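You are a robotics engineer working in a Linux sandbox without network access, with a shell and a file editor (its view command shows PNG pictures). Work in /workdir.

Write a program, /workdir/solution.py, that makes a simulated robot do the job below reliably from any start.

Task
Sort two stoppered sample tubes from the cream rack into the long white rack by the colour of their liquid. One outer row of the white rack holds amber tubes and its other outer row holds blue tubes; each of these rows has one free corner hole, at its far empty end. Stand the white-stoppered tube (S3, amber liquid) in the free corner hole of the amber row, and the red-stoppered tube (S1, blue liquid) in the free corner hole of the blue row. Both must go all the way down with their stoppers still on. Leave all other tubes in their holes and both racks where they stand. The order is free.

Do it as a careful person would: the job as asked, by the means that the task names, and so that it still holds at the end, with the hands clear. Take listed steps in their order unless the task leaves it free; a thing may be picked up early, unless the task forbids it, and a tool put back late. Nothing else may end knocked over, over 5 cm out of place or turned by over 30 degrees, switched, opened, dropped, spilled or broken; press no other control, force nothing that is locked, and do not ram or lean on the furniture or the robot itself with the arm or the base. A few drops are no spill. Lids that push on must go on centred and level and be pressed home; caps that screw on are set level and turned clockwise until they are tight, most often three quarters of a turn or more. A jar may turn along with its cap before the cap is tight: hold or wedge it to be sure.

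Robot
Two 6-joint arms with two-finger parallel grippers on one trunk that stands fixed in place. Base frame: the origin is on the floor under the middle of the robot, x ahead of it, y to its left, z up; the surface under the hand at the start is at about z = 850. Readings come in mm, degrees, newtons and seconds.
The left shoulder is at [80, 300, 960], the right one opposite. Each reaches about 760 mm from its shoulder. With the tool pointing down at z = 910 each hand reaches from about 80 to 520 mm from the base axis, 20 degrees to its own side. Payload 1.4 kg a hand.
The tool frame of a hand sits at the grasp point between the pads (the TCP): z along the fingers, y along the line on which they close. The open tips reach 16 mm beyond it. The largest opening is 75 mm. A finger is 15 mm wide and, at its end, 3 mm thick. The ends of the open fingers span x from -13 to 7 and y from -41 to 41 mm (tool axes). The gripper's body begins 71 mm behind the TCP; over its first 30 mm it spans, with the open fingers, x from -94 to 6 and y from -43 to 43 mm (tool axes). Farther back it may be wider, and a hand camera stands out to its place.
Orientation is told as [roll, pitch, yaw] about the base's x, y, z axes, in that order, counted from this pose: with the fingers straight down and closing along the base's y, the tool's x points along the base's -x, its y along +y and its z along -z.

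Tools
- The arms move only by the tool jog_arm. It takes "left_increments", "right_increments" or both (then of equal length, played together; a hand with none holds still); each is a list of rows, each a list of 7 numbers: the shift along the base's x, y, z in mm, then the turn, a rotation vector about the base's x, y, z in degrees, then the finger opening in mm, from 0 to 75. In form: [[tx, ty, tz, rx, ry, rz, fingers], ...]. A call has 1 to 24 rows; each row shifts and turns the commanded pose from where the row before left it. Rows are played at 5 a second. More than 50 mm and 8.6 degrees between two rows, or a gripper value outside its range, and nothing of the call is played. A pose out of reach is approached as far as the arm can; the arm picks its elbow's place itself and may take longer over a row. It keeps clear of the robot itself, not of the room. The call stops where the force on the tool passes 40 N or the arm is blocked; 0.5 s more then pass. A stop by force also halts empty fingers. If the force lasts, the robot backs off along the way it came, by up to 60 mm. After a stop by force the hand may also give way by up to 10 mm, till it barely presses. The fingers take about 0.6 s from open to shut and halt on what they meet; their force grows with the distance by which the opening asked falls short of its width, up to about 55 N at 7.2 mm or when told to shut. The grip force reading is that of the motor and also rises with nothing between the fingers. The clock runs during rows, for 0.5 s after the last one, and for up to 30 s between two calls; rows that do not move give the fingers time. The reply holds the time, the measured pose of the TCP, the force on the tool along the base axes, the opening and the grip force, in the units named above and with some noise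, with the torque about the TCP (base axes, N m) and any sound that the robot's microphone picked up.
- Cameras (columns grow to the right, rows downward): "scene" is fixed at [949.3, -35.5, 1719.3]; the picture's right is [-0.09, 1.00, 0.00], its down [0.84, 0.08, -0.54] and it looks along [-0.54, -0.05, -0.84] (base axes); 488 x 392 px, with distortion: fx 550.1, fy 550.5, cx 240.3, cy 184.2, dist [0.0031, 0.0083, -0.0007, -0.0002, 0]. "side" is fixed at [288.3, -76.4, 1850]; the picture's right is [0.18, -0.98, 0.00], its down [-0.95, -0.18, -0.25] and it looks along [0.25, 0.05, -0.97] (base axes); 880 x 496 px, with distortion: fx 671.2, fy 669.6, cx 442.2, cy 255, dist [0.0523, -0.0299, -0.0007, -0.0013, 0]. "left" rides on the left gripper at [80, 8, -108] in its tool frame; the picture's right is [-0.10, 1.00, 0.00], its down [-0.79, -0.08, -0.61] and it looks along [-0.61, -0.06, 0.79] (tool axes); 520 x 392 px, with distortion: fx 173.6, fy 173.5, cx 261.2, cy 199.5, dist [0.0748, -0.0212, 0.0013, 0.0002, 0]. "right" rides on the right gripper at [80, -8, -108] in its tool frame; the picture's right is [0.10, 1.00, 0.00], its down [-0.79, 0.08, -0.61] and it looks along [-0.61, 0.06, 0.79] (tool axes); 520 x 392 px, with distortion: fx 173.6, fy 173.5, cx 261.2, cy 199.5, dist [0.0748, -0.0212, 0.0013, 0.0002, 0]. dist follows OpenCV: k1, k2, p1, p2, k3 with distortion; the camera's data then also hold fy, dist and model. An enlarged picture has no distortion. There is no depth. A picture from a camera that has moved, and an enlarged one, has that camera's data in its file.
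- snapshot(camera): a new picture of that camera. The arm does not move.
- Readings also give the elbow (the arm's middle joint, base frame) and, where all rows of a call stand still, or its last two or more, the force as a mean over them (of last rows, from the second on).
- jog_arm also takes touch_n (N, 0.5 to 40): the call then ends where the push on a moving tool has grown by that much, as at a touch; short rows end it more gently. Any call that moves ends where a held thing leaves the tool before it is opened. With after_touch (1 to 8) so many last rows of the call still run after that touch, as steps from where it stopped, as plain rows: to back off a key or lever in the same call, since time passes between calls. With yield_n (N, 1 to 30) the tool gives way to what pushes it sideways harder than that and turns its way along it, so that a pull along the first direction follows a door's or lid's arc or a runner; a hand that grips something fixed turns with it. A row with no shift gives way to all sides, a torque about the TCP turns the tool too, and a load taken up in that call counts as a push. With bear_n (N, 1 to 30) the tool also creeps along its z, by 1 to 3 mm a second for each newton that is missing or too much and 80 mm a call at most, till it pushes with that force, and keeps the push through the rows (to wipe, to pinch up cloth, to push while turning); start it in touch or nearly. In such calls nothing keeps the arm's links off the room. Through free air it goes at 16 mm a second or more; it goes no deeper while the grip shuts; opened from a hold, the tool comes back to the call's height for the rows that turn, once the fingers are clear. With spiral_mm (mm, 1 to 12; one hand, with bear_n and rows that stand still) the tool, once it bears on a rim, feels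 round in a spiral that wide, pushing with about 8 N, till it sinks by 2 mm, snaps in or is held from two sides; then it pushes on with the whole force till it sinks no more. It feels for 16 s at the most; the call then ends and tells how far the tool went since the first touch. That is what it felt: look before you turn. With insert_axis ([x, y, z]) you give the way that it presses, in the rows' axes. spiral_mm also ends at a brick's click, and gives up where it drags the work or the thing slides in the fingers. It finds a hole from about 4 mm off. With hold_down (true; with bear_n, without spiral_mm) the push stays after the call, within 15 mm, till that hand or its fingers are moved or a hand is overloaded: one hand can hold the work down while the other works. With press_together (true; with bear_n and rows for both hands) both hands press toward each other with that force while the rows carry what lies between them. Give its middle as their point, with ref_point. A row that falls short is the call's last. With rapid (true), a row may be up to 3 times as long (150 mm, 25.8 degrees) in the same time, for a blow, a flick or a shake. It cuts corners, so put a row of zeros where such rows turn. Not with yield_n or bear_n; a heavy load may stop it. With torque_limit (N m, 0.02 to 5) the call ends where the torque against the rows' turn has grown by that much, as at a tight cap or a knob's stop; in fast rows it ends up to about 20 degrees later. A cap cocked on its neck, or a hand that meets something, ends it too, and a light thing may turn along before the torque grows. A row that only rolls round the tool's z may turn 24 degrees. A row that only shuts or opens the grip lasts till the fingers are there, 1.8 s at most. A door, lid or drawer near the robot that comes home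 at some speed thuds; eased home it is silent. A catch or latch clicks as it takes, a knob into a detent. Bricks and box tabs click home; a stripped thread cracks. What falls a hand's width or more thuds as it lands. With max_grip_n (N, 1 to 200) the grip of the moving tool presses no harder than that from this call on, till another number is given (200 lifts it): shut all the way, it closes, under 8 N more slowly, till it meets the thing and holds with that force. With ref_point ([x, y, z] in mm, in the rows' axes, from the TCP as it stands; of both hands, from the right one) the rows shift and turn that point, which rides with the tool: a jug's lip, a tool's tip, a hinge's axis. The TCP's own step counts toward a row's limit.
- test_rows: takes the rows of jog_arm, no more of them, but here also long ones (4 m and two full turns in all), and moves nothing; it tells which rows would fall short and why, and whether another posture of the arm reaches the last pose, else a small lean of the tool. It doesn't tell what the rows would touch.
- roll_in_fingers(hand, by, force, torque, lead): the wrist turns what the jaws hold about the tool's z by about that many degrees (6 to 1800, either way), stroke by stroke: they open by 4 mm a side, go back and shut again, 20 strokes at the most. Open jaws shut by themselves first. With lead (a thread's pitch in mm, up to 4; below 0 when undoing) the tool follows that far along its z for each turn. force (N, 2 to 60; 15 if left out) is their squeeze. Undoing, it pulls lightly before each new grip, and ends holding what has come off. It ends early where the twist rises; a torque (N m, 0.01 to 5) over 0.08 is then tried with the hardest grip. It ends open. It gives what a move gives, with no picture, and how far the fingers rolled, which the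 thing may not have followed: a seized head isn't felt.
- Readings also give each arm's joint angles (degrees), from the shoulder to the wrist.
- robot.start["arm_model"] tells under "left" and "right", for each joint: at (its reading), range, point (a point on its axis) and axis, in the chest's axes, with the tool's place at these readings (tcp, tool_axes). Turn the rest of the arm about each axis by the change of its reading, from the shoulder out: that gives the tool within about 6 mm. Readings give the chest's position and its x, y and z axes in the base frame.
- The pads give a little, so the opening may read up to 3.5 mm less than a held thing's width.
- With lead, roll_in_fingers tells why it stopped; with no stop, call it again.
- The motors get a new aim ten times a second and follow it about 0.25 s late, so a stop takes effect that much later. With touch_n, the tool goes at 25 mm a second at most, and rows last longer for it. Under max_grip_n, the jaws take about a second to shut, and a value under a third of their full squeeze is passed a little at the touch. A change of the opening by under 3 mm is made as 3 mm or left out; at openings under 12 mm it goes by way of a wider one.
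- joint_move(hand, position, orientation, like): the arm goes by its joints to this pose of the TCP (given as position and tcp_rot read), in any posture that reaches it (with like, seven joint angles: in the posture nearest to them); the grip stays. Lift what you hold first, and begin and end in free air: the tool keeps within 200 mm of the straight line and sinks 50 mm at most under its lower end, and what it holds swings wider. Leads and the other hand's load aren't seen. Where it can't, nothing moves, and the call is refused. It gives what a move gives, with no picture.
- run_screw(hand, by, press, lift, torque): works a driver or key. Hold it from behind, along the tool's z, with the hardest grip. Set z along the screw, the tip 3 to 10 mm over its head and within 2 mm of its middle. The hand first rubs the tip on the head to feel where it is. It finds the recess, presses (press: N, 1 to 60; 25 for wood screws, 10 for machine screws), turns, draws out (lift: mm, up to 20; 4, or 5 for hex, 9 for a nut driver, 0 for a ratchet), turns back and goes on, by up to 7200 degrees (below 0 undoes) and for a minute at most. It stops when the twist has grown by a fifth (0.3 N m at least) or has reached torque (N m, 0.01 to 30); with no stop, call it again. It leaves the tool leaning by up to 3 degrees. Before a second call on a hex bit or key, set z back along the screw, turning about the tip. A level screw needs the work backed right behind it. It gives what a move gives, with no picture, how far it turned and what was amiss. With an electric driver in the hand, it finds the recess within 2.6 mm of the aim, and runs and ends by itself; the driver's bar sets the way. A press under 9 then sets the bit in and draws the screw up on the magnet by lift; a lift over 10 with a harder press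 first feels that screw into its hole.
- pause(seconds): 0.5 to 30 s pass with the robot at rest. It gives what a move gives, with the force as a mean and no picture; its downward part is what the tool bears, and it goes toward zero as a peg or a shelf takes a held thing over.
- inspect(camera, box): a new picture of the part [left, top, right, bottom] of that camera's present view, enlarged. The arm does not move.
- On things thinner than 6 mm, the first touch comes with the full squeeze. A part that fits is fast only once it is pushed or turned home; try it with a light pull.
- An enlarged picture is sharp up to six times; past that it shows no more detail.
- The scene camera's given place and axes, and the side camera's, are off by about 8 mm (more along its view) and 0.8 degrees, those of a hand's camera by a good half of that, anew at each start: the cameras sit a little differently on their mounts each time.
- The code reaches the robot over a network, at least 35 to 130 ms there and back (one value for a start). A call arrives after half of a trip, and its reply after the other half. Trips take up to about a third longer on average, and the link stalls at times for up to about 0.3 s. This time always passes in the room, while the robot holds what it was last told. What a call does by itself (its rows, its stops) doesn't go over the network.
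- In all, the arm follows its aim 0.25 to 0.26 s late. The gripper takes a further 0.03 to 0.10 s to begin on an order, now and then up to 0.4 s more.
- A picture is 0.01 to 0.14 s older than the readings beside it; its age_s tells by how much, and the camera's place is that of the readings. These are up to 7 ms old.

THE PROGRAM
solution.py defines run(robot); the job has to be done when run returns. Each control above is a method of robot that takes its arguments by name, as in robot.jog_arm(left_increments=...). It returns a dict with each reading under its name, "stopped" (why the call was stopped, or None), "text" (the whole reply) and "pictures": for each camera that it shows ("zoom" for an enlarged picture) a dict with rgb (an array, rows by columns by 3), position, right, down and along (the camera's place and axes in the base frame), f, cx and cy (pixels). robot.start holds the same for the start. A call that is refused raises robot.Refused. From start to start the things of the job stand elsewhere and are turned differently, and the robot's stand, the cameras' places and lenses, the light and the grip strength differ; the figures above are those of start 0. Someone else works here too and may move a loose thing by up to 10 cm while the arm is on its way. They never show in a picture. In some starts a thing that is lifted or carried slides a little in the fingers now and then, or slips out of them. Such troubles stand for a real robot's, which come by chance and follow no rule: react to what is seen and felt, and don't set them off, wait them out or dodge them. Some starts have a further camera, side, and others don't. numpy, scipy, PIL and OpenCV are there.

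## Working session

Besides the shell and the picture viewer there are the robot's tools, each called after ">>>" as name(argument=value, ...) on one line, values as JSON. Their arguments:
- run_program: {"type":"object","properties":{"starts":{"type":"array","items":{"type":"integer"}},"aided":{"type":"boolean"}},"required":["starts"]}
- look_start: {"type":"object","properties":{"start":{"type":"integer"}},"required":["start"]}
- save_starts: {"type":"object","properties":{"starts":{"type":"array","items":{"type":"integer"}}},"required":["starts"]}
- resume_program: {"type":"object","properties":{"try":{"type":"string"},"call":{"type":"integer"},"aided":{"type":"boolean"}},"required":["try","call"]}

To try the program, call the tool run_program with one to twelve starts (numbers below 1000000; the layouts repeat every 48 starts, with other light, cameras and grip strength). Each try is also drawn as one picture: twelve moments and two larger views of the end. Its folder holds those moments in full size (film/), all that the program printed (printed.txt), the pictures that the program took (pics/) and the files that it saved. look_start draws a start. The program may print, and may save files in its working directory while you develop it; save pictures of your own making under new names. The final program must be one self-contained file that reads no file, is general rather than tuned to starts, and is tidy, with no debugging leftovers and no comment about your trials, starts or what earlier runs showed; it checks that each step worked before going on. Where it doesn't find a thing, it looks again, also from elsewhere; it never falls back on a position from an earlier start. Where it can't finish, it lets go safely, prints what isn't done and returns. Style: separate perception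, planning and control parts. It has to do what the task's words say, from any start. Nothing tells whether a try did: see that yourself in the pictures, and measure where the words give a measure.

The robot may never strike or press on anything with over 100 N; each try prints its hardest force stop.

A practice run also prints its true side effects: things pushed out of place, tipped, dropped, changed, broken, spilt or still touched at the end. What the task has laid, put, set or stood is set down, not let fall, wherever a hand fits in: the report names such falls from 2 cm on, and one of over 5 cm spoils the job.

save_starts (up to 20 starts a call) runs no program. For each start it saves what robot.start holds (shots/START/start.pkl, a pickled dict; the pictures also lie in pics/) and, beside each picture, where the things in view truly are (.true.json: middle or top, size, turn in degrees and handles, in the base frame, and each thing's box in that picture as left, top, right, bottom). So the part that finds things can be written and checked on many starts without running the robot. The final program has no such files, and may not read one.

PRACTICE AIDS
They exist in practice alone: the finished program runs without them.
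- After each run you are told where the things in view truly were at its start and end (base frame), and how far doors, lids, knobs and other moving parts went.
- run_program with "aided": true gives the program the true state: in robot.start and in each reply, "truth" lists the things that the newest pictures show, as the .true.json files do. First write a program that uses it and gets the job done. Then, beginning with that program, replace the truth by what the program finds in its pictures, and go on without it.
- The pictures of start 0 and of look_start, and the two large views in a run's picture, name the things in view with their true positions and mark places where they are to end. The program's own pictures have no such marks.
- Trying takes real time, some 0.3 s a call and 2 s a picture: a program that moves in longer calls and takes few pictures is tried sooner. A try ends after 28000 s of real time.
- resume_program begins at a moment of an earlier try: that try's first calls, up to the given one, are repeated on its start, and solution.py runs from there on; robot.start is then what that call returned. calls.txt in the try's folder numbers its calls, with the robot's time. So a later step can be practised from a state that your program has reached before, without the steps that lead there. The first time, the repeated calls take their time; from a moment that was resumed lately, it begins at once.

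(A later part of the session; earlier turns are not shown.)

```bash
cd /workdir; cat src/c_perception.py
```

```text
# ----------------------------------------------------------------------------- perception

GOOD_FIT, FAIR_FIT = 0.6, 0.45      # least scores of a rack that is searched for, and of one that is followed


def ramp(value, low, high):
    return np.clip((value - low) / (high - low), 0, 1)


def sample(image, pixels):
    """Values of an image at any array of (u, v) places; zero outside it."""
    flat = np.asarray(pixels, np.float32).reshape(-1, 2)
    padded = np.zeros((-(-max(len(flat), 1) // 1024) * 1024, 2), np.float32)
    padded[:len(flat)] = np.clip(flat, -1e4, 1e4)
    values = cv2.remap(image, padded.reshape(-1, 1024, 2), None, cv2.INTER_LINEAR)
    return values.reshape((-1,) + image.shape[2:])[:len(flat)].reshape(pixels.shape[:-1] + image.shape[2:])


def log_gradients(rgb, blur):
    image = np.log(cv2.GaussianBlur(rgb.astype(np.float32), (0, 0), blur) + 25)
    return [cv2.Sobel(image, cv2.CV_32F, dx, 1 - dx) * (blur / 8) for dx in (1, 0)]


def orientation_field(gx, gy):
    """Edge direction as (cos 2a, sin 2a), of length near one on any clear edge, dark or light."""
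    xx, yy, xy = (gx * gx).sum(-1), (gy * gy).sum(-1), (gx * gy).sum(-1)
    return np.dstack([xx - yy, 2 * xy]) / (xx + yy + 0.018 ** 2)[..., None]


class View:
    """One picture without distortion, with the pose that its camera is said to have."""

    def __init__(self, picture):
        self.rgb = np.ascontiguousarray(picture["rgb"])
        self.size = np.array(self.rgb.shape[1::-1])
        self.f = float(picture["f"])
        self.centre = np.array([picture["cx"], picture["cy"]], float)
        self.pose = frame(np.c_[picture["right"], picture["down"], picture["along"]], picture["position"])
        if "dist" in picture:
            matrix = np.array([[self.f, 0, self.centre[0]], [0, picture["fy"], self.centre[1]], [0, 0, 1]])
            wanted = matrix.copy()
            wanted[1, 1] = self.f
            self.rgb = cv2.undistort(self.rgb, matrix, np.array(picture["dist"], float), None, wanted)
        self.gx, self.gy = log_gradients(self.rgb, 0.9)
        self.field = orientation_field(self.gx, self.gy)
        red, green, blue = np.moveaxis(np.log(cv2.GaussianBlur(self.rgb.astype(np.float32), (0, 0), 0.7) + 12), -1, 0)
        self.colours = np.dstack([
            ramp(blue - np.maximum(red, green), 0.15, 0.45),
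            ramp(red - green, 0.22, 0.38) * ramp(green - blue, 0.12, 0.3),
            ramp(red - green, 0.5, 0.8) * ramp(green - blue, 0.4, 0.2)])

    def pixels(self, points):
        """Where points, given in the camera's frame, lie in the picture."""
        return self.centre + self.f * points[..., :2] / np.maximum(points[..., 2:], 1e-3)

    def inside(self, pixels, margin=3):
        return ((pixels >= margin) & (pixels <= self.size - 1 - margin)).all(-1)

    def outline(self, pose, edges):
        """Pixels and unit normals of edge samples of a thing with this pose in the camera's frame."""
        points = apply(pose, edges[:, :3])
        pixels = self.pixels(points)
        along = unit(self.pixels(points + 0.1 * edges[:, 3:] @ pose[:3, :3].T) - pixels)
        return pixels, along[:, ::-1] * (-1, 1)

    def nearest_edges(self, pixels, normals, reach):
        """For each pixel, how far along its normal the best edge lies, and that edge's clearness (0 to 1)."""
        steps = np.linspace(-reach - 0.7, reach + 0.7, 2 * int(np.ceil(reach * 1.4)) + 3)
        places = pixels[:, None] + steps[:, None] * normals[:, None]
        gx, gy = sample(self.gx, places), sample(self.gy, places)
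        nx, ny = normals[:, None, :1], normals[:, None, 1:]
        across = np.linalg.norm(gx * nx + gy * ny, axis=-1)
        along = np.linalg.norm(gx * ny - gy * nx, axis=-1)
        middle = across[:, 1:-1]
        peak = (middle >= across[:, :-2]) & (middle > across[:, 2:]) & (middle > 2 * along[:, 1:-1])
        clearness = peak * middle ** 2 / (middle ** 2 + 0.015 ** 2)
        best = (clearness * np.exp(-1.2 * (steps[1:-1] / reach) ** 2)).argmax(1)
        rows = np.arange(len(pixels))
        a, b, c = (across[rows, best + i] for i in range(3))
        fraction = np.clip(0.5 * (a - c) / np.minimum(a - 2 * b + c, -1e-9), -0.5, 0.5)
        return steps[best + 1] + fraction * (steps[1] - steps[0]), clearness[rows, best] * self.inside(pixels)


def doubled(normals):
    return np.stack([normals[..., 0] ** 2 - normals[..., 1] ** 2, 2 * normals[..., 0] * normals[..., 1]], -1)


class RackFit:
    """Fits a rack to one picture. Its poses take rack points into the camera's frame."""

    def __init__(self, view, rack, pose, covered=None):
        self.view, self.rack = view, rack
        eye = inverse(pose)[:3, 3]
        pixels = view.pixels(apply(pose, rack.edges[:, :3]))
        margin = -0.15 * view.size[0]
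        shown = ~rack.hidden(rack.edges[:, :3], eye) & view.inside(pixels, margin)
        if covered is not None:
            shown &= ~covered(rack.edges[:, :3], eye)
        self.edges, self.is_rim = rack.edges[shown], rack.is_rim[shown]
        facing = rack.marks[:, :3] + 5.5 * unit((eye - rack.marks[:, :3]) * (1, 1, 0))
        self.marks = np.c_[facing, rack.marks[:, 3:]][~rack.hidden(facing, eye, by_tubes=False)]
        self.middle = self.edges[:, :3].mean(0) if len(self.edges) else np.zeros(3)
        self.scale = view.f / max(apply(pose, self.middle)[2], 50)      # pixels per mm

    def colour_score(self, colours, pixels):
        """How well the colours at the marks' pixels (last but one axis) agree with the marks."""
        weights = self.marks[:, 4]
        values = sample(colours, pixels)[..., np.arange(len(weights)), self.marks[:, 3].astype(int)]
        return values @ weights / max((weights > 0).sum(), 1)

    def score(self, pose):
        """Share of the edges that are found where this pose puts them, and the colours' agreement."""
        pixels, normals = self.view.outline(pose, self.edges)
        inside = self.view.inside(pixels)
        agreement = (sample(self.view.field, pixels) * doubled(normals)).sum(1) * inside
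        edges = agreement.sum() / max(inside.sum(), 0.6 * len(inside), 60)
        return edges + 0.25 * self.colour_score(self.view.colours, self.view.pixels(apply(pose, self.marks[:, :3])))

    def refine(self, pose, reaches, spread=(15.0, 0.06), every=1):
        """Pulls the model's edges onto the picture's; spread (mm, rad) is how far the pose may be off."""
        view, edges = self.view, self.edges[::every]
        trust = np.where(self.is_rim[::every], 1.0, 0.5)
        prior = np.diag(np.repeat(1 / np.square(spread), 3))
        moved = np.zeros(6)
        for reach in reaches:
            reach = max(reach * self.scale, 1.5)
            pixels, normals = view.outline(pose, edges)
            gaps, clearness = view.nearest_edges(pixels, normals, reach)
            points, centre = apply(pose, edges[:, :3]), apply(pose, self.middle)
            depth = np.maximum(points[:, 2:], 1.0)
            slope = np.c_[normals, -(normals * points[:, :2] / depth).sum(1)] * view.f / depth
            jacobian = np.c_[slope, np.cross(points - centre, slope)]
            step = np.zeros(6)
            for width in (reach / 1.5, reach / 3, reach / 4):
                weights = trust * clearness / (1 + ((gaps - jacobian @ step) / width) ** 2) / (3 * reach) ** 2 * 4
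                information = jacobian.T @ (jacobian * weights[:, None]) + prior
                step = np.linalg.solve(information, jacobian.T @ (weights * gaps) - prior @ moved)
            pose, moved = nudge(step, centre) @ pose, moved + step
        return pose

    def guesses(self, pose, swing, count):
        """The likeliest poses if the camera is turned by up to swing and stands a little elsewhere."""
        view, edges = self.view, self.edges[::max(1, len(self.edges) // 260)]
        field = cv2.GaussianBlur(view.field, (0, 0), max(1.1 * self.scale, 0.8))
        colours = cv2.GaussianBlur(view.colours, (0, 0), max(2.0 * self.scale, 0.8))
        centre = apply(pose, self.middle)
        sight = unit(centre)
        side = unit(np.cross(sight, (0, 1, 0)))
        axes = np.array([side, np.cross(sight, side), sight])
        half = int(np.ceil(swing * np.linalg.norm(centre) / 2.2))
        grid = np.stack(np.meshgrid(*[np.linspace(-swing, swing, 2 * half + 1)] * 2), -1)
        pans = Rotation.from_rotvec(grid.reshape(-1, 2) @ axes[:2]).as_matrix().astype(np.float32)
        variants = [np.zeros(4)]
        if swing > 0.04:
            variants += [np.array(v) for v in itertools.product((-.04, .04), (-.04, .04), (-.04, 0, .04), (-.03, .03))]
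        found = []
        for variant in variants:
            start = nudge(np.r_[variant[3] * centre, variant[:3] @ axes], centre) @ pose
            wanted = doubled(view.outline(start, edges)[1]).astype(np.float32)
            points = apply(start, np.r_[edges[:, :3], self.marks[:, :3]]).astype(np.float32)
            pixels = view.pixels(points @ pans.transpose(0, 2, 1))
            scores = sample(field, pixels[:, :len(edges)]).reshape(len(pans), -1) @ wanted.ravel() / len(edges)
            scores = (scores + 0.15 * self.colour_score(colours, pixels[:, len(edges):])).reshape(grid.shape[:2])
            peaks = np.flatnonzero(scores == ndimage.maximum_filter(scores, 3))
            found += [(scores.flat[i], frame(pans[i].astype(float)) @ start)
                      for i in peaks[np.argsort(-scores.flat[peaks])[:3]]]
        return [pose for _, pose in sorted(found, key=lambda entry: -entry[0])[:count]]


def fit_rack(view, rack, pose, swing, covered=None):
    """The rack's pose in the camera's frame, near the given one, and the score of that fit."""
    fit = RackFit(view, rack, pose, covered)
    if len(fit.edges) < 60:
        return pose, 0.0
    starts = fit.guesses(pose, swing, 10 if swing > 0.04 else 3) if swing else [pose]
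    every = max(1, len(fit.edges) // 500)
    best = max((fit.refine(start, (3, 3, 2, 2, 1.2), every=every) for start in starts), key=fit.score)
    fit = RackFit(view, rack, best, covered)
    while swing:
        shifts = [(0, side * rack.pitch[1], 0) for side in (-1, 1)] + [(side * rack.pitch[0], 0, 0) for side in (-1, 1)]
        rival = max((fit.refine(best @ frame(None, shift), (2, 1.2), every=every) for shift in shifts), key=fit.score)
        if fit.score(rival) < fit.score(best) + 0.005:
            break
        best = rival
    fit = RackFit(view, rack, best, covered)
    best = fit.refine(best, (2, 1.5, 1.0, 0.8, 0.6))
    return best, fit.score(best)


def standing(pose):
    """The nearest pose of a thing that stands level on the table."""
    yaw = np.arctan2(pose[1, 0] - pose[0, 1], pose[0, 0] + pose[1, 1])
    return frame(turn(yaw * UP), (*pose[:2, 3], TABLE_Z))


def scan_table(view, rack, count, area=((200, -520), (1000, 680)), cell=2.0):
    """Likely places of a rack anywhere on the table: matches its top plate in a view from above."""
    x, y = (np.arange(low, high, cell) for low, high in zip(*area))
    plane = np.stack(np.broadcast_arrays(x[None], y[:, None], TABLE_Z + rack.top), -1)
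    pixels = view.pixels(apply(inverse(view.pose), plane))
    field = orientation_field(*log_gradients(sample(view.rgb, pixels), 0.6))
    field *= ndimage.binary_erosion(view.inside(pixels), iterations=2)[..., None]
    spectrum = fft.fft2(field[..., 0] + 1j * field[..., 1])
    edges = rack.edges[np.abs(rack.edges[:, 2] - rack.top) < 0.01]
    best, best_yaw = np.full(field.shape[:2], -1.0), np.zeros(field.shape[:2])
    for yaw in np.arange(0, np.pi, 1.6 * cell / rack.size[1]):
        spin = turn(yaw * UP)[:2, :2]
        columns, rows = np.rint(edges[:, :2] @ spin.T / cell).astype(int).T
        template = np.zeros(field.shape[:2], np.complex64)
        np.add.at(template, (rows, columns), -((edges[:, 3:5] @ spin.T) @ (1, 1j)) ** 2)
        match = fft.ifft2(spectrum * np.conj(fft.fft2(template))).real / len(edges)
        best_yaw[match > best] = yaw
        best = np.maximum(best, match)
    peaks = np.argwhere(best == ndimage.maximum_filter(best, 25))
    peaks = peaks[np.argsort(-best[tuple(peaks.T)])[:count]]
    return [(best[row, column], frame(turn(best_yaw[row, column] * UP), (x[column], y[row], TABLE_Z)))
            for row, column in peaks]


def find_mount(view, mount, opening):
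    """The camera's pose on the tool, from where the two dark fingertips show; None if they don't."""
    tips = np.array([[FINGER_EDGE, side * (opening / 2 + 1.8), FINGER_REACH] for side in (-1, 1)])
    grey = cv2.GaussianBlur(view.rgb.max(2), (0, 0), 1.0)
    dark = cv2.threshold(grey, 0, 1, cv2.THRESH_BINARY_INV + cv2.THRESH_OTSU)[1]
    labels = cv2.connectedComponents(dark)[1]
    found = []
    for tip in tips:
        face = tip - list(itertools.product((0, 8, 16), (-4, 0, 4), (20, 26, 32)))
        columns, rows = np.clip(view.pixels(apply(inverse(mount), face)), 0, view.size - 1).astype(int).T
        votes = np.bincount(labels[rows, columns], minlength=2)[1:]
        if not votes.any():
            return None
        finger = np.argwhere(labels == votes.argmax() + 1)[:, ::-1]
        end, stem = view.pixels(apply(inverse(mount), [tip, tip - (0, 0, 10)]))
        height = finger @ unit(end - stem)
        found.append(finger[height > height.max() - 2.5].mean(0))

    def misses(origin):
        return (view.pixels(apply(inverse(frame(mount[:3, :3], origin)), tips)) - found).ravel()

    fit = optimize.least_squares(misses, mount[:3, 3])
    if np.abs(fit.fun).max() > 0.008 * view.f or np.linalg.norm(fit.x - mount[:3, 3]) > 16:
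        return None
    return frame(mount[:3, :3], fit.x)


class TubeFit:
    """Fits a stoppered tube to several pictures.

    Each sight is a view with its camera's pose; all poses are in one frame. The spread tells how far the
    tube may be off along and about the axes of the pivot, a pose in that frame.
    """

    def __init__(self, sights, colour, pose, pivot, spread, hidden=None):
        self.colour, self.start, self.pivot, self.spread = colour, pose, pivot, np.asarray(spread, float)
        self.sights = []
        for view, camera in sights:
            eye = apply(inverse(pose), camera[:3, 3])
            edges, marks = tube_edges(eye), liquid_marks(eye)
            if hidden is not None:
                edges, marks = (part[~hidden(apply(pose, part[:, :3]), camera[:3, 3])] for part in (edges, marks))
            self.sights.append((view, inverse(camera), edges, marks, view.f / np.linalg.norm(eye - 50 * UP)))

    def pose(self, step):
        return self.pivot @ nudge(step) @ inverse(self.pivot) @ self.start

    def scores(self, steps, blur=0.0):
        """How well edges and colour agree with the pictures after each of these steps (blur in mm)."""
        spins = Rotation.from_rotvec(steps[:, 3:]).as_matrix().astype(np.float32)
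        local = inverse(self.pivot) @ self.start
        edge_sum, edge_count, colour_sum, colour_count = 0.0, 0.0, 0.0, 0.0
        for view, to_camera, edges, marks, scale in self.sights:
            field, colours = view.field, np.ascontiguousarray(view.colours[..., self.colour])
            if blur:
                field, colours = (cv2.GaussianBlur(image, (0, 0), blur * scale) for image in (field, colours))
                field *= np.sqrt(max(blur * scale, 1))
            points = apply(local, np.r_[edges[:, :3], marks[:, :3]]) @ spins.transpose(0, 2, 1) + steps[:, None, :3]
            pixels = view.pixels(apply(to_camera @ self.pivot, points))
            inside = view.inside(pixels)
            wanted = doubled(view.outline(to_camera @ self.start, edges)[1])
            edge_sum += ((sample(field, pixels[:, :len(edges)]) * wanted).sum(-1) * inside[:, :len(edges)]).sum(1)
            colour_sum += sample(colours, pixels[:, len(edges):]) @ marks[:, 3]
            edge_count += inside[:, :len(edges)].sum(1).mean()
            colour_count += (inside[:, len(edges):] @ (marks[:, 3] > 0).astype(float)).mean()
        return edge_sum / max(edge_count, 30), colour_sum / max(colour_count, 15)

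    def merit(self, steps, blur=0.0):
        edges, colour = self.scores(steps, blur)
        return edges + 0.4 * colour - 0.004 * ((steps / self.spread) ** 2).sum(1)

    def refine(self, step, reaches):
        """Pulls the tube's edges onto those of the pictures."""
        prior = np.diag(1 / self.spread ** 2)
        for reach in reaches:
            pose, rows, gaps, trust = self.pose(step), [], [], []
            for view, to_camera, edges, _, scale in self.sights:
                pixels, normals = view.outline(to_camera @ pose, edges)
                gap, clearness = view.nearest_edges(pixels, normals, max(reach * scale, 1.0))
                points = apply(to_camera @ pose, edges[:, :3])
                slope = np.c_[normals, -(normals * points[:, :2] / points[:, 2:]).sum(1)] * view.f / points[:, 2:]
                slope = slope @ (to_camera @ self.pivot)[:3, :3] / scale
                arms = apply(inverse(self.pivot) @ pose, edges[:, :3]) - step[:3]
                rows.append(np.c_[slope, np.cross(arms, slope)])
                gaps.append(gap / scale)
                trust.append(clearness / (0.3 ** 2 + (1.5 / scale) ** 2 + reach ** 2))
            jacobian, gaps, trust = np.vstack(rows), np.concatenate(gaps), np.concatenate(trust)
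            change = np.zeros(6)
            for width in (reach, reach / 1.5, reach / 2):
                weights = trust / (1 + ((gaps - jacobian @ change) / width) ** 2)
                information = jacobian.T @ (jacobian * weights[:, None]) + prior
                change = np.linalg.solve(information, jacobian.T @ (weights * gaps) - prior @ step)
            step = step + change
        return step

    def best(self):
        """The tube's pose, with the scores of its edges and of its colour."""
        dice = np.random.default_rng(0)
        steps, spread = np.zeros((1, 6)), self.spread
        for blur, kept in ((1.6, 30), (1.0, 20), (0.6, 12), (0.4, 6)):
            steps = np.r_[steps, steps[dice.integers(len(steps), size=900)] + dice.normal(size=(900, 6)) * spread]
            steps = steps[np.argsort(-self.merit(steps, blur))[:kept]]
            spread = np.minimum(self.spread, blur * np.repeat([0.9, 0.016], 3))
        steps = np.array([self.refine(step, (1.0, 0.7, 0.5, 0.4, 0.3)) for step in (np.zeros(6), *steps)])
        step = steps[self.merit(steps).argmax()]
        return self.pose(step), *(float(score[0]) for score in self.scores(step[None]))


def hole_evidence(view, rack, pose, hole):
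    """How much a hole seems to hold a tube, a stopper, and each colour (all about 0 to 1)."""
    foot = np.r_[hole, rack.seat]
    eye = inverse(pose)[:3, 3]
    tube = pose @ frame(None, foot)
    side = np.cross(UP, unit((eye - foot) * (1, 1, 0)))
    glass = [line_samples(x * side + 62 * UP, x * side + 98 * UP, 3.0) for x in (-5.7, 5.7)]
    glass += [ring_samples(0, 0, TUBE_LENGTH, 5.8, 20)]
    stopper = tube_edges(eye - foot)
    leans = [frame(turn((a, b, 0))) for a, b in itertools.product(np.linspace(-0.027, 0.027, 7), repeat=2)]
    shapes = []
    for edges in (np.vstack(glass), stopper[stopper[:, 2] > 92]):
        outlines = (view.outline(tube @ lean, edges) for lean in leans)
        shapes.append(max((sample(view.field, pixels) * doubled(normals)).sum(1).mean() for pixels, normals in outlines))
    liquid = foot + [x * side + z * UP for x in (-3, 0, 3) for z in range(12, 52, 3)]
    liquid = liquid[~rack.hidden(liquid, eye, by_tubes=False)]
    head = foot + [x * side + z * UP for x in (-3, 0, 3) for z in (103, 106, 109)]
    blue, amber, _ = sample(view.colours, view.pixels(apply(pose, liquid))).sum(0) / max(len(liquid), 6)
    return *shapes, blue, amber, sample(view.colours, view.pixels(apply(pose, head)))[:, RED].mean()


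def read_rack(view, rack, pose):
    """The holes that hold a tube, and of those the hole of each sample that is seen, by its liquid's colour."""
    holes = [tuple(hole) for hole in rack.holes.reshape(-1, 2)]
    glass, stopper, blue, amber, red = np.array([hole_evidence(view, rack, pose, hole) for hole in holes]).T
    likeness = {BLUE: stopper + 0.5 * red + 0.3 * blue, AMBER: stopper - 0.5 * red + 0.3 * amber}
    samples = {colour: holes[scores.argmax()] for colour, scores in likeness.items()
               if scores.max() > 0.5 and (red[scores.argmax()] > 0.4) == (colour == BLUE)}
    return [hole for hole, score in zip(holes, glass) if score > 0.38 or hole in samples.values()], samples


def enlarge(robot, camera, lens, points, margin=8.0):
    """An enlarged picture of points that are given in the camera's frame; lens is any whole view of that camera."""
    pixels = np.clip(lens.pixels(points), 0, lens.size)
    low, high = pixels.min(0) - margin, pixels.max(0) + margin
    half = lens.size / 2 * np.clip(((high - low) / lens.size).max(), 1 / 6, 1)
    middle = np.clip((low + high) / 2, half, lens.size - half)
    box = [*map(float, middle - half), *map(float, middle + half)]
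    return View(robot.inspect(camera=camera, box=box)["pictures"]["zoom"])


def search_rack(robot, camera, whole, models):
    """Looks for a rack all over a camera's whole view: its score, the model that fits, and its pose in the camera."""
    best = (0.0, None, None)
    for _, guess in scan_table(whole, models[0], 3):
        guess = inverse(whole.pose) @ guess
        view = enlarge(robot, camera, whole, apply(guess, models[0].corners))
        swing = 12.0 / np.linalg.norm(guess[:3, 3])
        for rack, half_turns in itertools.product(models, range(len(models))):
            pose, score = fit_rack(view, rack, guess @ frame(turn(half_turns * np.pi * UP)), min(swing, 0.04))
            best = max(best, (score, rack, pose), key=lambda entry: entry[0])
        if best[0] > GOOD_FIT:
            break
    return best
```

```bash
cd /workdir; cat src/d_kinematics.py src/e_planner.py src/f_control.py src/g_hand.py
```

```text
# ----------------------------------------------------------------------------- planning

STRAIGHTEST_ELBOW = np.radians(20.0)
GRIP_POINT = np.array([FINGER_EDGE, 0.0, 13.5])     # where a held tube crosses the fingers' lower edge
PICK_OPENING, RELEASE_OPENING = 30.0, 26.0
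TRAVEL_Z = TABLE_Z + 265.0      # a hand at this height carries a tube over everything in the racks


class Chain:
    """Kinematics of one arm, from the model that the robot gives."""

    def __init__(self, start, hand):
        model = start["arm_model"][hand]
        chest = frame(np.array(start["chest axes"]).T, start["chest position"])
        self.used = [i for i, (low, high) in enumerate(model["range"]) if high > low]
        self.home = np.radians(model["at"])[self.used]
        self.limits = np.radians(model["range"])[self.used]
        self.points = apply(chest, model["point"])[self.used]
        self.axes = unit(np.array(model["axis"])[self.used] @ chest[:3, :3].T)
        self.tool = chest @ frame(np.array(model["tool_axes"]).T, model["tcp"])
        self.base = self.points[0] * (1, 1, 0)
        shoulder, elbow, wrist, _, hand_joint = self.points[1:]
        hub = hand_joint + self.axes[5] * ((self.points[4] - hand_joint) @ self.axes[5])
        self.hub = apply(inverse(self.tool), hub)       # where the last two axes meet
        self.link = np.linalg.norm(hub - wrist)
        self.span = np.linalg.norm(elbow - shoulder) + np.linalg.norm(wrist - elbow) - 3.5

    def forward(self, joints):
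        """The tool's pose, the Jacobian, and a point on each joint's axis."""
        pose, points, axes = np.eye(4), np.empty((6, 3)), np.empty((6, 3))
        for i, angle in enumerate(joints - self.home):
            points[i], axes[i] = apply(pose, self.points[i]), pose[:3, :3] @ self.axes[i]
            pose = pose @ nudge(np.r_[0, 0, 0, self.axes[i] * angle], self.points[i])
        pose = pose @ self.tool
        return pose, np.r_[np.cross(axes, pose[:3, 3] - points).T, axes.T], points

    def pose(self, joints):
        return self.forward(joints)[0]

    def solve(self, pose, joints):
        """Joint angles for a pose, from a first guess, and how far (mm) they fall short of it."""
        weights = np.repeat([1.0, 200.0], 3)
        low, high = self.limits.T + [[0.03], [-0.03]]
        low[2] = STRAIGHTEST_ELBOW
        for _ in range(40):
            reached, jacobian, _ = self.forward(joints)
            error = difference(pose, reached) * weights
            if np.abs(error).max() < 0.02:
                break
            jacobian = jacobian * weights[:, None]
            step = np.linalg.solve(jacobian.T @ jacobian + 4 * np.eye(6), jacobian.T @ error)
            moved = np.clip(joints + step * min(1, 0.4 / np.abs(step).max()), low, high)
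            if np.abs(moved - joints).max() < 1e-5:
                break
            joints = moved
        return joints, np.linalg.norm(error)

    def spare_reach(self, pose):
        """How much farther the wrist could be from the shoulder than it is in this pose."""
        hub = apply(pose, self.hub)
        outward = unit((hub - self.base) * (1, 1, 0))
        normal = np.cross(UP, outward)
        wrist = hub - self.link * unit(pose[:3, 2] - normal * (pose[:3, 2] @ normal))
        offset = self.points[1] - self.base
        return self.span - np.linalg.norm(wrist - self.base - np.hypot(*offset[:2]) * outward - offset[2] * UP)

    def within_reach(self, pose, spare=8.0):
        """The pose, drawn toward the arm's upright axis as far as that is needed."""
        inward = unit((self.base - pose[:3, 3]) * (1, 1, 0))
        for _ in range(6):
            pose = frame(None, inward * max(spare - self.spare_reach(pose), 0)) @ pose
        return pose

    def can_take(self, pose):
        """Whether the joints' ranges allow this pose, or the nearest one in reach."""
        guess = np.r_[np.radians(self.bearing(pose[:3, 3])), self.home[1:3], 0.0, self.home[4:]]
        return self.solve(self.within_reach(pose), guess)[1] < 1.0

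    def bearing(self, point):
        """Direction (degrees) of a point from the arm's upright axis."""
        return np.degrees(np.arctan2(point[1] - self.base[1], point[0] - self.base[0]))

    def sweep(self, a, b, shift=25.0, swing=5.0):
        """Poses from a (left out) to b, on an arc round the arm's upright axis."""
        spins = [nudge(np.r_[0, 0, 0, np.radians(self.bearing(pose[:3, 3])) * UP], self.base) for pose in (a, b)]
        near, far = inverse(spins[0]) @ a, inverse(spins[1]) @ b
        whole, local = difference(b, a), difference(far, near)
        spin = turn_vector(spins[1][:3, :3] @ spins[0][:3, :3].T)
        count = int(np.ceil(max(np.linalg.norm(whole[:3]) / shift, np.degrees(np.linalg.norm(whole[3:])) / swing, 1)))
        return [nudge(np.r_[0, 0, 0, spin * t], self.base) @ spins[0] @ nudge(local * t, near[:3, 3]) @ near
                for t in np.arange(1, count + 1) / count]


Slot = namedtuple("Slot", "rack hole")
Plan = namedtuple("Plan", "cost hand pitch pick_turn place_turn")


def slot_point(places, slot, height):
    """The point on a hole's axis at this height over the table."""
    return apply(places[slot.rack], (*slot.hole, height))


def grip_height(pitch):
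    """How far over a tube's bottom the fingers take it, so that they hold the glass and not the stopper."""
    sin, cos = np.sin(np.radians(pitch)), np.cos(np.radians(pitch))
    return TUBE_LENGTH - max(24.0 / sin, 16.5 / (sin - cos))


def grip_pose(chain, bottom, pitch, aside):
    """The tool's pose at an upright tube; aside (degrees) turns it out of the arm's plane."""
    rotation = tool_rotation(pitch, chain.bearing(bottom) + aside)
    return frame(rotation, bottom + grip_height(pitch) * UP - rotation @ GRIP_POINT)


def carry_pose(chain, bottom, held, aside):
    """The tool's pose that holds a tube upright with its bottom there; held is the tube's pose on the tool."""
    pitch = np.degrees(np.arctan2(-held[0, 2], -held[2, 2]))
    rotation = tool_rotation(pitch, chain.bearing(bottom) + aside)
    rotation = turn_onto(rotation @ held[:3, 2], UP) @ rotation
    return frame(rotation, bottom - rotation @ held[:3, 3])


def look_pose(chain, point, distance, dip):
    """A pose from which the hand's camera looks down at a point; dip is in degrees."""
    yaw = chain.bearing(point)
    sight = tool_rotation(90 - dip, yaw)[:, 2]
    rotation = tool_rotation(78 - dip, yaw)
    return chain.within_reach(frame(rotation, point - distance * sight - rotation @ (80, 0, -108)), 15.0)


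def clearance(pose, shape, places, own):
    """The room (mm) that is left round the gripper beyond its margins; own is the slot that it works at."""
    def gap(sideways, upward):
        return np.where((sideways > 0) & (upward > 0), np.hypot(sideways, upward), np.maximum(sideways, upward))

    gaps = []
    for rack, place in places.items():
        points = apply(inverse(place) @ pose, shape[:, :3])
        gaps.append(points[:, 2] - 4.0)
        for middle, half, top in rack.blocks:
            gaps.append(gap((np.abs(points[:, :2] - middle) - half).max(1), points[:, 2] - top) - 5.0)
        for hole, top in rack.tubes.items():
            if (rack, hole) != own:
                gaps.append(gap(np.hypot(*(points[:, :2] - hole).T) - STOPPER_RADIUS, points[:, 2] - top) - 6.0)
    return (np.min(gaps, 0) - shape[:, 3]).min()


def release_height(chain, camera_y, places, slot, held, aside):
    """How near to its seat a tube can be lowered before the gripper would touch something."""
    shape = gripper_points(RELEASE_OPENING, camera_y)
    seated = carry_pose(chain, slot_point(places, slot, slot.rack.seat), held, aside)
    height = 0.0
    while height < 60 and (room := clearance(frame(None, height * UP) @ seated, shape, places, slot)) < -0.2:
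        height += max(-room, 1.0)
    return height


def plan_transfer(hand, places, source, target):
    """The best way for this hand to take a tube from one slot to another, or None."""
    def strain(pose):
        spare = chain.spare_reach(pose)
        return 0.02 * max(30 - spare, 0) ** 2 + (np.inf if spare < -15 else 0)

    def best_turn(cost_and_pose):
        options = sorted((*cost_and_pose(aside), aside) for aside in range(-24, 25, 8))
        return next(((cost, aside) for cost, _, pose, aside in options if cost < np.inf and chain.can_take(pose)),
                    (np.inf, 0))

    def picking(aside):
        pose = grip_pose(chain, slot_point(places, source, source.rack.seat), pitch, aside)
        room = clearance(pose, shape, places, source)
        cost = strain(frame(None, 55 * UP) @ pose) + 0.3 * max(5 - room, 0) ** 2 + (np.inf if room < -5 else 0)
        return cost + 0.01 * aside ** 2, aside, pose

    def placing(aside):
        pose = carry_pose(chain, slot_point(places, target, target.rack.top + 8), held, aside)
        height = release_height(chain, hand.camera_y, places, target, held, aside) if strain(pose) < np.inf else np.inf
        return strain(pose) + 0.2 * max(height - 10, 0) ** 2 + 0.015 * aside ** 2, aside, pose

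    chain, shape, plans = hand.chain, gripper_points(PICK_OPENING, hand.camera_y), []
    for pitch in range(64, 100, 2):
        bottom = slot_point(places, source, source.rack.seat)
        held = inverse(grip_pose(chain, bottom, pitch, 0)) @ frame(None, bottom)
        pick_cost, pick_turn = best_turn(picking)
        if pick_cost < np.inf:
            place_cost, place_turn = best_turn(placing)
            plans.append(Plan(pick_cost + place_cost + 0.04 * (pitch - 60) ** 2, hand, pitch, pick_turn, place_turn))
    return min((plan for plan in plans if plan.cost < np.inf), key=lambda plan: plan.cost, default=None)


# ----------------------------------------------------------------------------- control

GRIP_FORCE = 14.0
CREEP_PACE = 0.8        # mm a row
GLASS_WIDTHS = (9.0, 12.2)      # what the opening reads when the pads are on a tube's glass


class Trouble(Exception):
    """A step didn't work out."""


class Arm:
    """Drives one arm. Its poses are as the motors read them."""

    def __init__(self, robot, side):
        self.robot, self.side = robot, side
        self.chain = Chain(robot.start, side)
        self.read(robot.start)
        self.command, self.opening = self.pose, 75.0

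    def read(self, reply):
        roll, pitch, yaw = reply[self.side + "_tcp_rot"]
        self.pose = frame(tool_rotation(-pitch, yaw, roll), reply[self.side + "_position"])
        self.width = reply[self.side + "_gripper_width"]

    def play(self, commands, **options):
        """Commands these poses one after the other and reads where the arm got to."""
        steps = [difference(b, a) for a, b in zip([self.command, *commands], commands)]
        rows = [[*map(float, step[:3]), *map(float, np.degrees(step[3:])), float(self.opening)] for step in steps]
        for first in range(0, len(rows), 24):
            reply = self.robot.jog_arm(**{self.side + "_increments": rows[first:first + 24]}, **options)
            self.read(reply)
            if reply["stopped"]:
                self.command = self.pose
                raise Trouble(f"the {self.side} arm was stopped: {reply['stopped']}")
            if "out of reach" in reply["text"]:     # the rest of the rows wasn't played
                self.command = self.pose
                return
        self.command = commands[-1]

    def go(self, *poses, pace=25.0):
        """Commands a path through these poses, in rows of at most pace mm."""
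        self.play([step for a, b in zip([self.command, *poses], poses) for step in self.chain.sweep(a, b, pace)])

    def set_opening(self, opening):
        self.opening = opening
        self.play([self.command] * 2)

    def grip(self):
        self.opening = 0.0
        self.play([self.command] * 9, max_grip_n=GRIP_FORCE)

    def holding(self):
        return self.opening == 0 and self.width > GLASS_WIDTHS[0]


class Hand(Arm):
    """An arm that steers by its camera.

    The motors read a pose that is some way off, so each hand keeps its own places for the racks,
    and the tilt that sets the racks upright in its pictures.
    """

    def __init__(self, robot, side):
        super().__init__(robot, side)
        self.lens = View(robot.start["pictures"][side])
        self.mount = inverse(self.pose) @ self.lens.pose
        self.camera_y = self.mount[1, 3]
        self.tilt = np.eye(3)
        self.places = {}
        self.colour = None      # the sample in the fingers
        self.held = None        # and its pose on the tool

    def tool(self):
        return frame(self.tilt @ self.pose[:3, :3], self.pose[:3, 3])

    def camera(self):
        return self.tool() @ self.mount

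    def tube_in(self, rack):
        """The held tube's pose in a rack's frame."""
        return inverse(self.places[rack]) @ self.tool() @ self.held

    def zoom(self, points, margin=8.0):
        return enlarge(self.robot, self.side, self.lens, points, margin)

    def snapshot(self):
        return View(self.robot.snapshot(camera=self.side)["pictures"][self.side])

    def calibrate(self):
        """Finds where the camera sits on the tool; the fingers have to be open before something light."""
        tips = [[FINGER_EDGE, side * 42, z] for side in (-1, 1) for z in (-25, FINGER_REACH + 8)]
        mount = find_mount(self.zoom(apply(inverse(self.mount), tips)), self.mount, self.width)
        if mount is not None:
            self.mount = mount
        return mount is not None

    def note(self, rack, seen):
        """Takes in that the rack has this pose in the camera's frame."""
        self.tilt = turn_onto((self.pose @ self.mount @ seen)[:3, 2], UP)
        self.places[rack] = self.camera() @ seen

    def in_sight(self, rack, pose):
        """The points on a rack's edges that the camera has in view."""
        points = apply(pose, rack.edges[:, :3])
        return points[self.lens.inside(self.lens.pixels(points), -20)]

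    def locate(self, rack, wide=False):
        """Finds a rack near where it is expected; returns the picture and the rack's pose in it."""
        expected = inverse(self.camera()) @ self.places[rack]
        for swing in (0.2,) if wide else (0.0, 0.12):
            pose = fit_rack(self.snapshot(), rack, expected, swing)[0] if swing else expected
            points = self.in_sight(rack, pose)
            if len(points) < 60:
                continue
            if wide:
                points = np.r_[points, apply(pose, np.insert(rack.holes.reshape(-1, 2), 2, rack.seat + 115, axis=1))]
            view = self.zoom(points)
            pose, score = fit_rack(view, rack, pose, 0.02 if swing else 0.04)
            if score > GOOD_FIT:
                self.note(rack, pose)
                return view, pose
        raise Trouble(f"the {self.side} camera doesn't see the {rack.name} rack where it should be")

    def track(self, rack):
        """Follows a rack after a short move."""
        expected = inverse(self.camera()) @ self.places[rack]
        points = self.in_sight(rack, expected)
        if len(points) >= 60:
            pose, score = fit_rack(self.zoom(points), rack, expected, 0.0)
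            shift = apply(pose @ inverse(expected), points.mean(0)) - points.mean(0)
            if score > FAIR_FIT and np.linalg.norm(shift) < 4.0:
                return self.note(rack, pose)
        self.locate(rack)

    def fit_tube(self, parts, spread):
        """Finds how the tube lies in the fingers, from a picture of each of these stretches of it."""
        if not self.holding():
            raise Trouble("the tube has left the fingers")
        in_camera = inverse(self.mount) @ self.held
        sights = [(self.zoom(apply(in_camera, np.outer(part, UP)), 4.0), self.mount) for part in parts]
        axis = self.held[:3, 2]
        across = unit(np.cross((0, 1, 0), axis))
        pivot = frame(np.c_[across, np.cross(axis, across), axis], apply(self.held, 80 * UP))
        held, edges, liquid = TubeFit(sights, self.colour, self.held, pivot, (*spread, 0.001)).best()
        if edges < 0.45 or liquid < 0.1:
            return False
        self.held = held
        return True

    def measure_tube(self, afresh=False):
        """Measures the held tube by its two ends, after a view of all of it if it may lie far off."""
        ends = ((75, 118), (-14, 30)), (1.5, 0.5, 0.7, 0.005, 0.025)
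        if not afresh and self.fit_tube(*ends):
            return
        if not (self.fit_tube(((-25, 125),), (2.0, 1.0, 6.0, 0.03, 0.08)) and self.fit_tube(*ends)):
            raise Trouble("the tube doesn't show between the fingers")

    def as_read(self, pose, spare=0.0):
        """What to command for a pose, drawn into the arm's reach."""
        return self.chain.within_reach(frame(self.tilt.T @ pose[:3, :3], pose[:3, 3]), spare)

    def travel(self, pose):
        """Goes to a pose by way of a height at which nothing is in the way."""
        pose = self.as_read(pose)
        ends = [frame(end[:3, :3], (*end[:2, 3], max(end[2, 3], TRAVEL_Z))) for end in (self.command, pose)]
        self.go(*map(self.chain.within_reach, ends), pose)

    def look_at(self, slot):
        """Goes to where the camera has a slot's rack in full view, and finds the rack."""
        distance, dip = (280.0, 43.0) if self.holding() else (250.0, 35.0)
        self.travel(look_pose(self.chain, slot_point(self.places, slot, slot.rack.top), distance, dip))
        return self.locate(slot.rack, wide=True)

    def steer(self, shift, spin=(0, 0, 0)):
        """Moves the command by a shift and a turn."""
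        self.go(nudge(np.r_[shift, spin], self.command[:3, 3]) @ self.command, pace=15.0)

    def creep(self, shift, spin, about, pace):
        """Moves the command by a shift, and by a turn about a point, in rows of at most pace mm."""
        centre = self.command[:3, 3] + about - self.pose[:3, 3]
        count = int(np.ceil(max(np.linalg.norm(shift), 150 * np.linalg.norm(spin), 1.0) / pace))
        self.play([nudge(np.r_[shift, spin] * t, centre) @ self.command for t in np.arange(1, count + 1) / count])

    def approach(self, pose):
        """Moves by what lies between the tool, as it was last seen, and a pose."""
        error = difference(self.chain.within_reach(pose, -3.0), self.tool())
        self.steer(error[:3], error[3:] * (np.abs(error[3:]).max() > 0.008))
```

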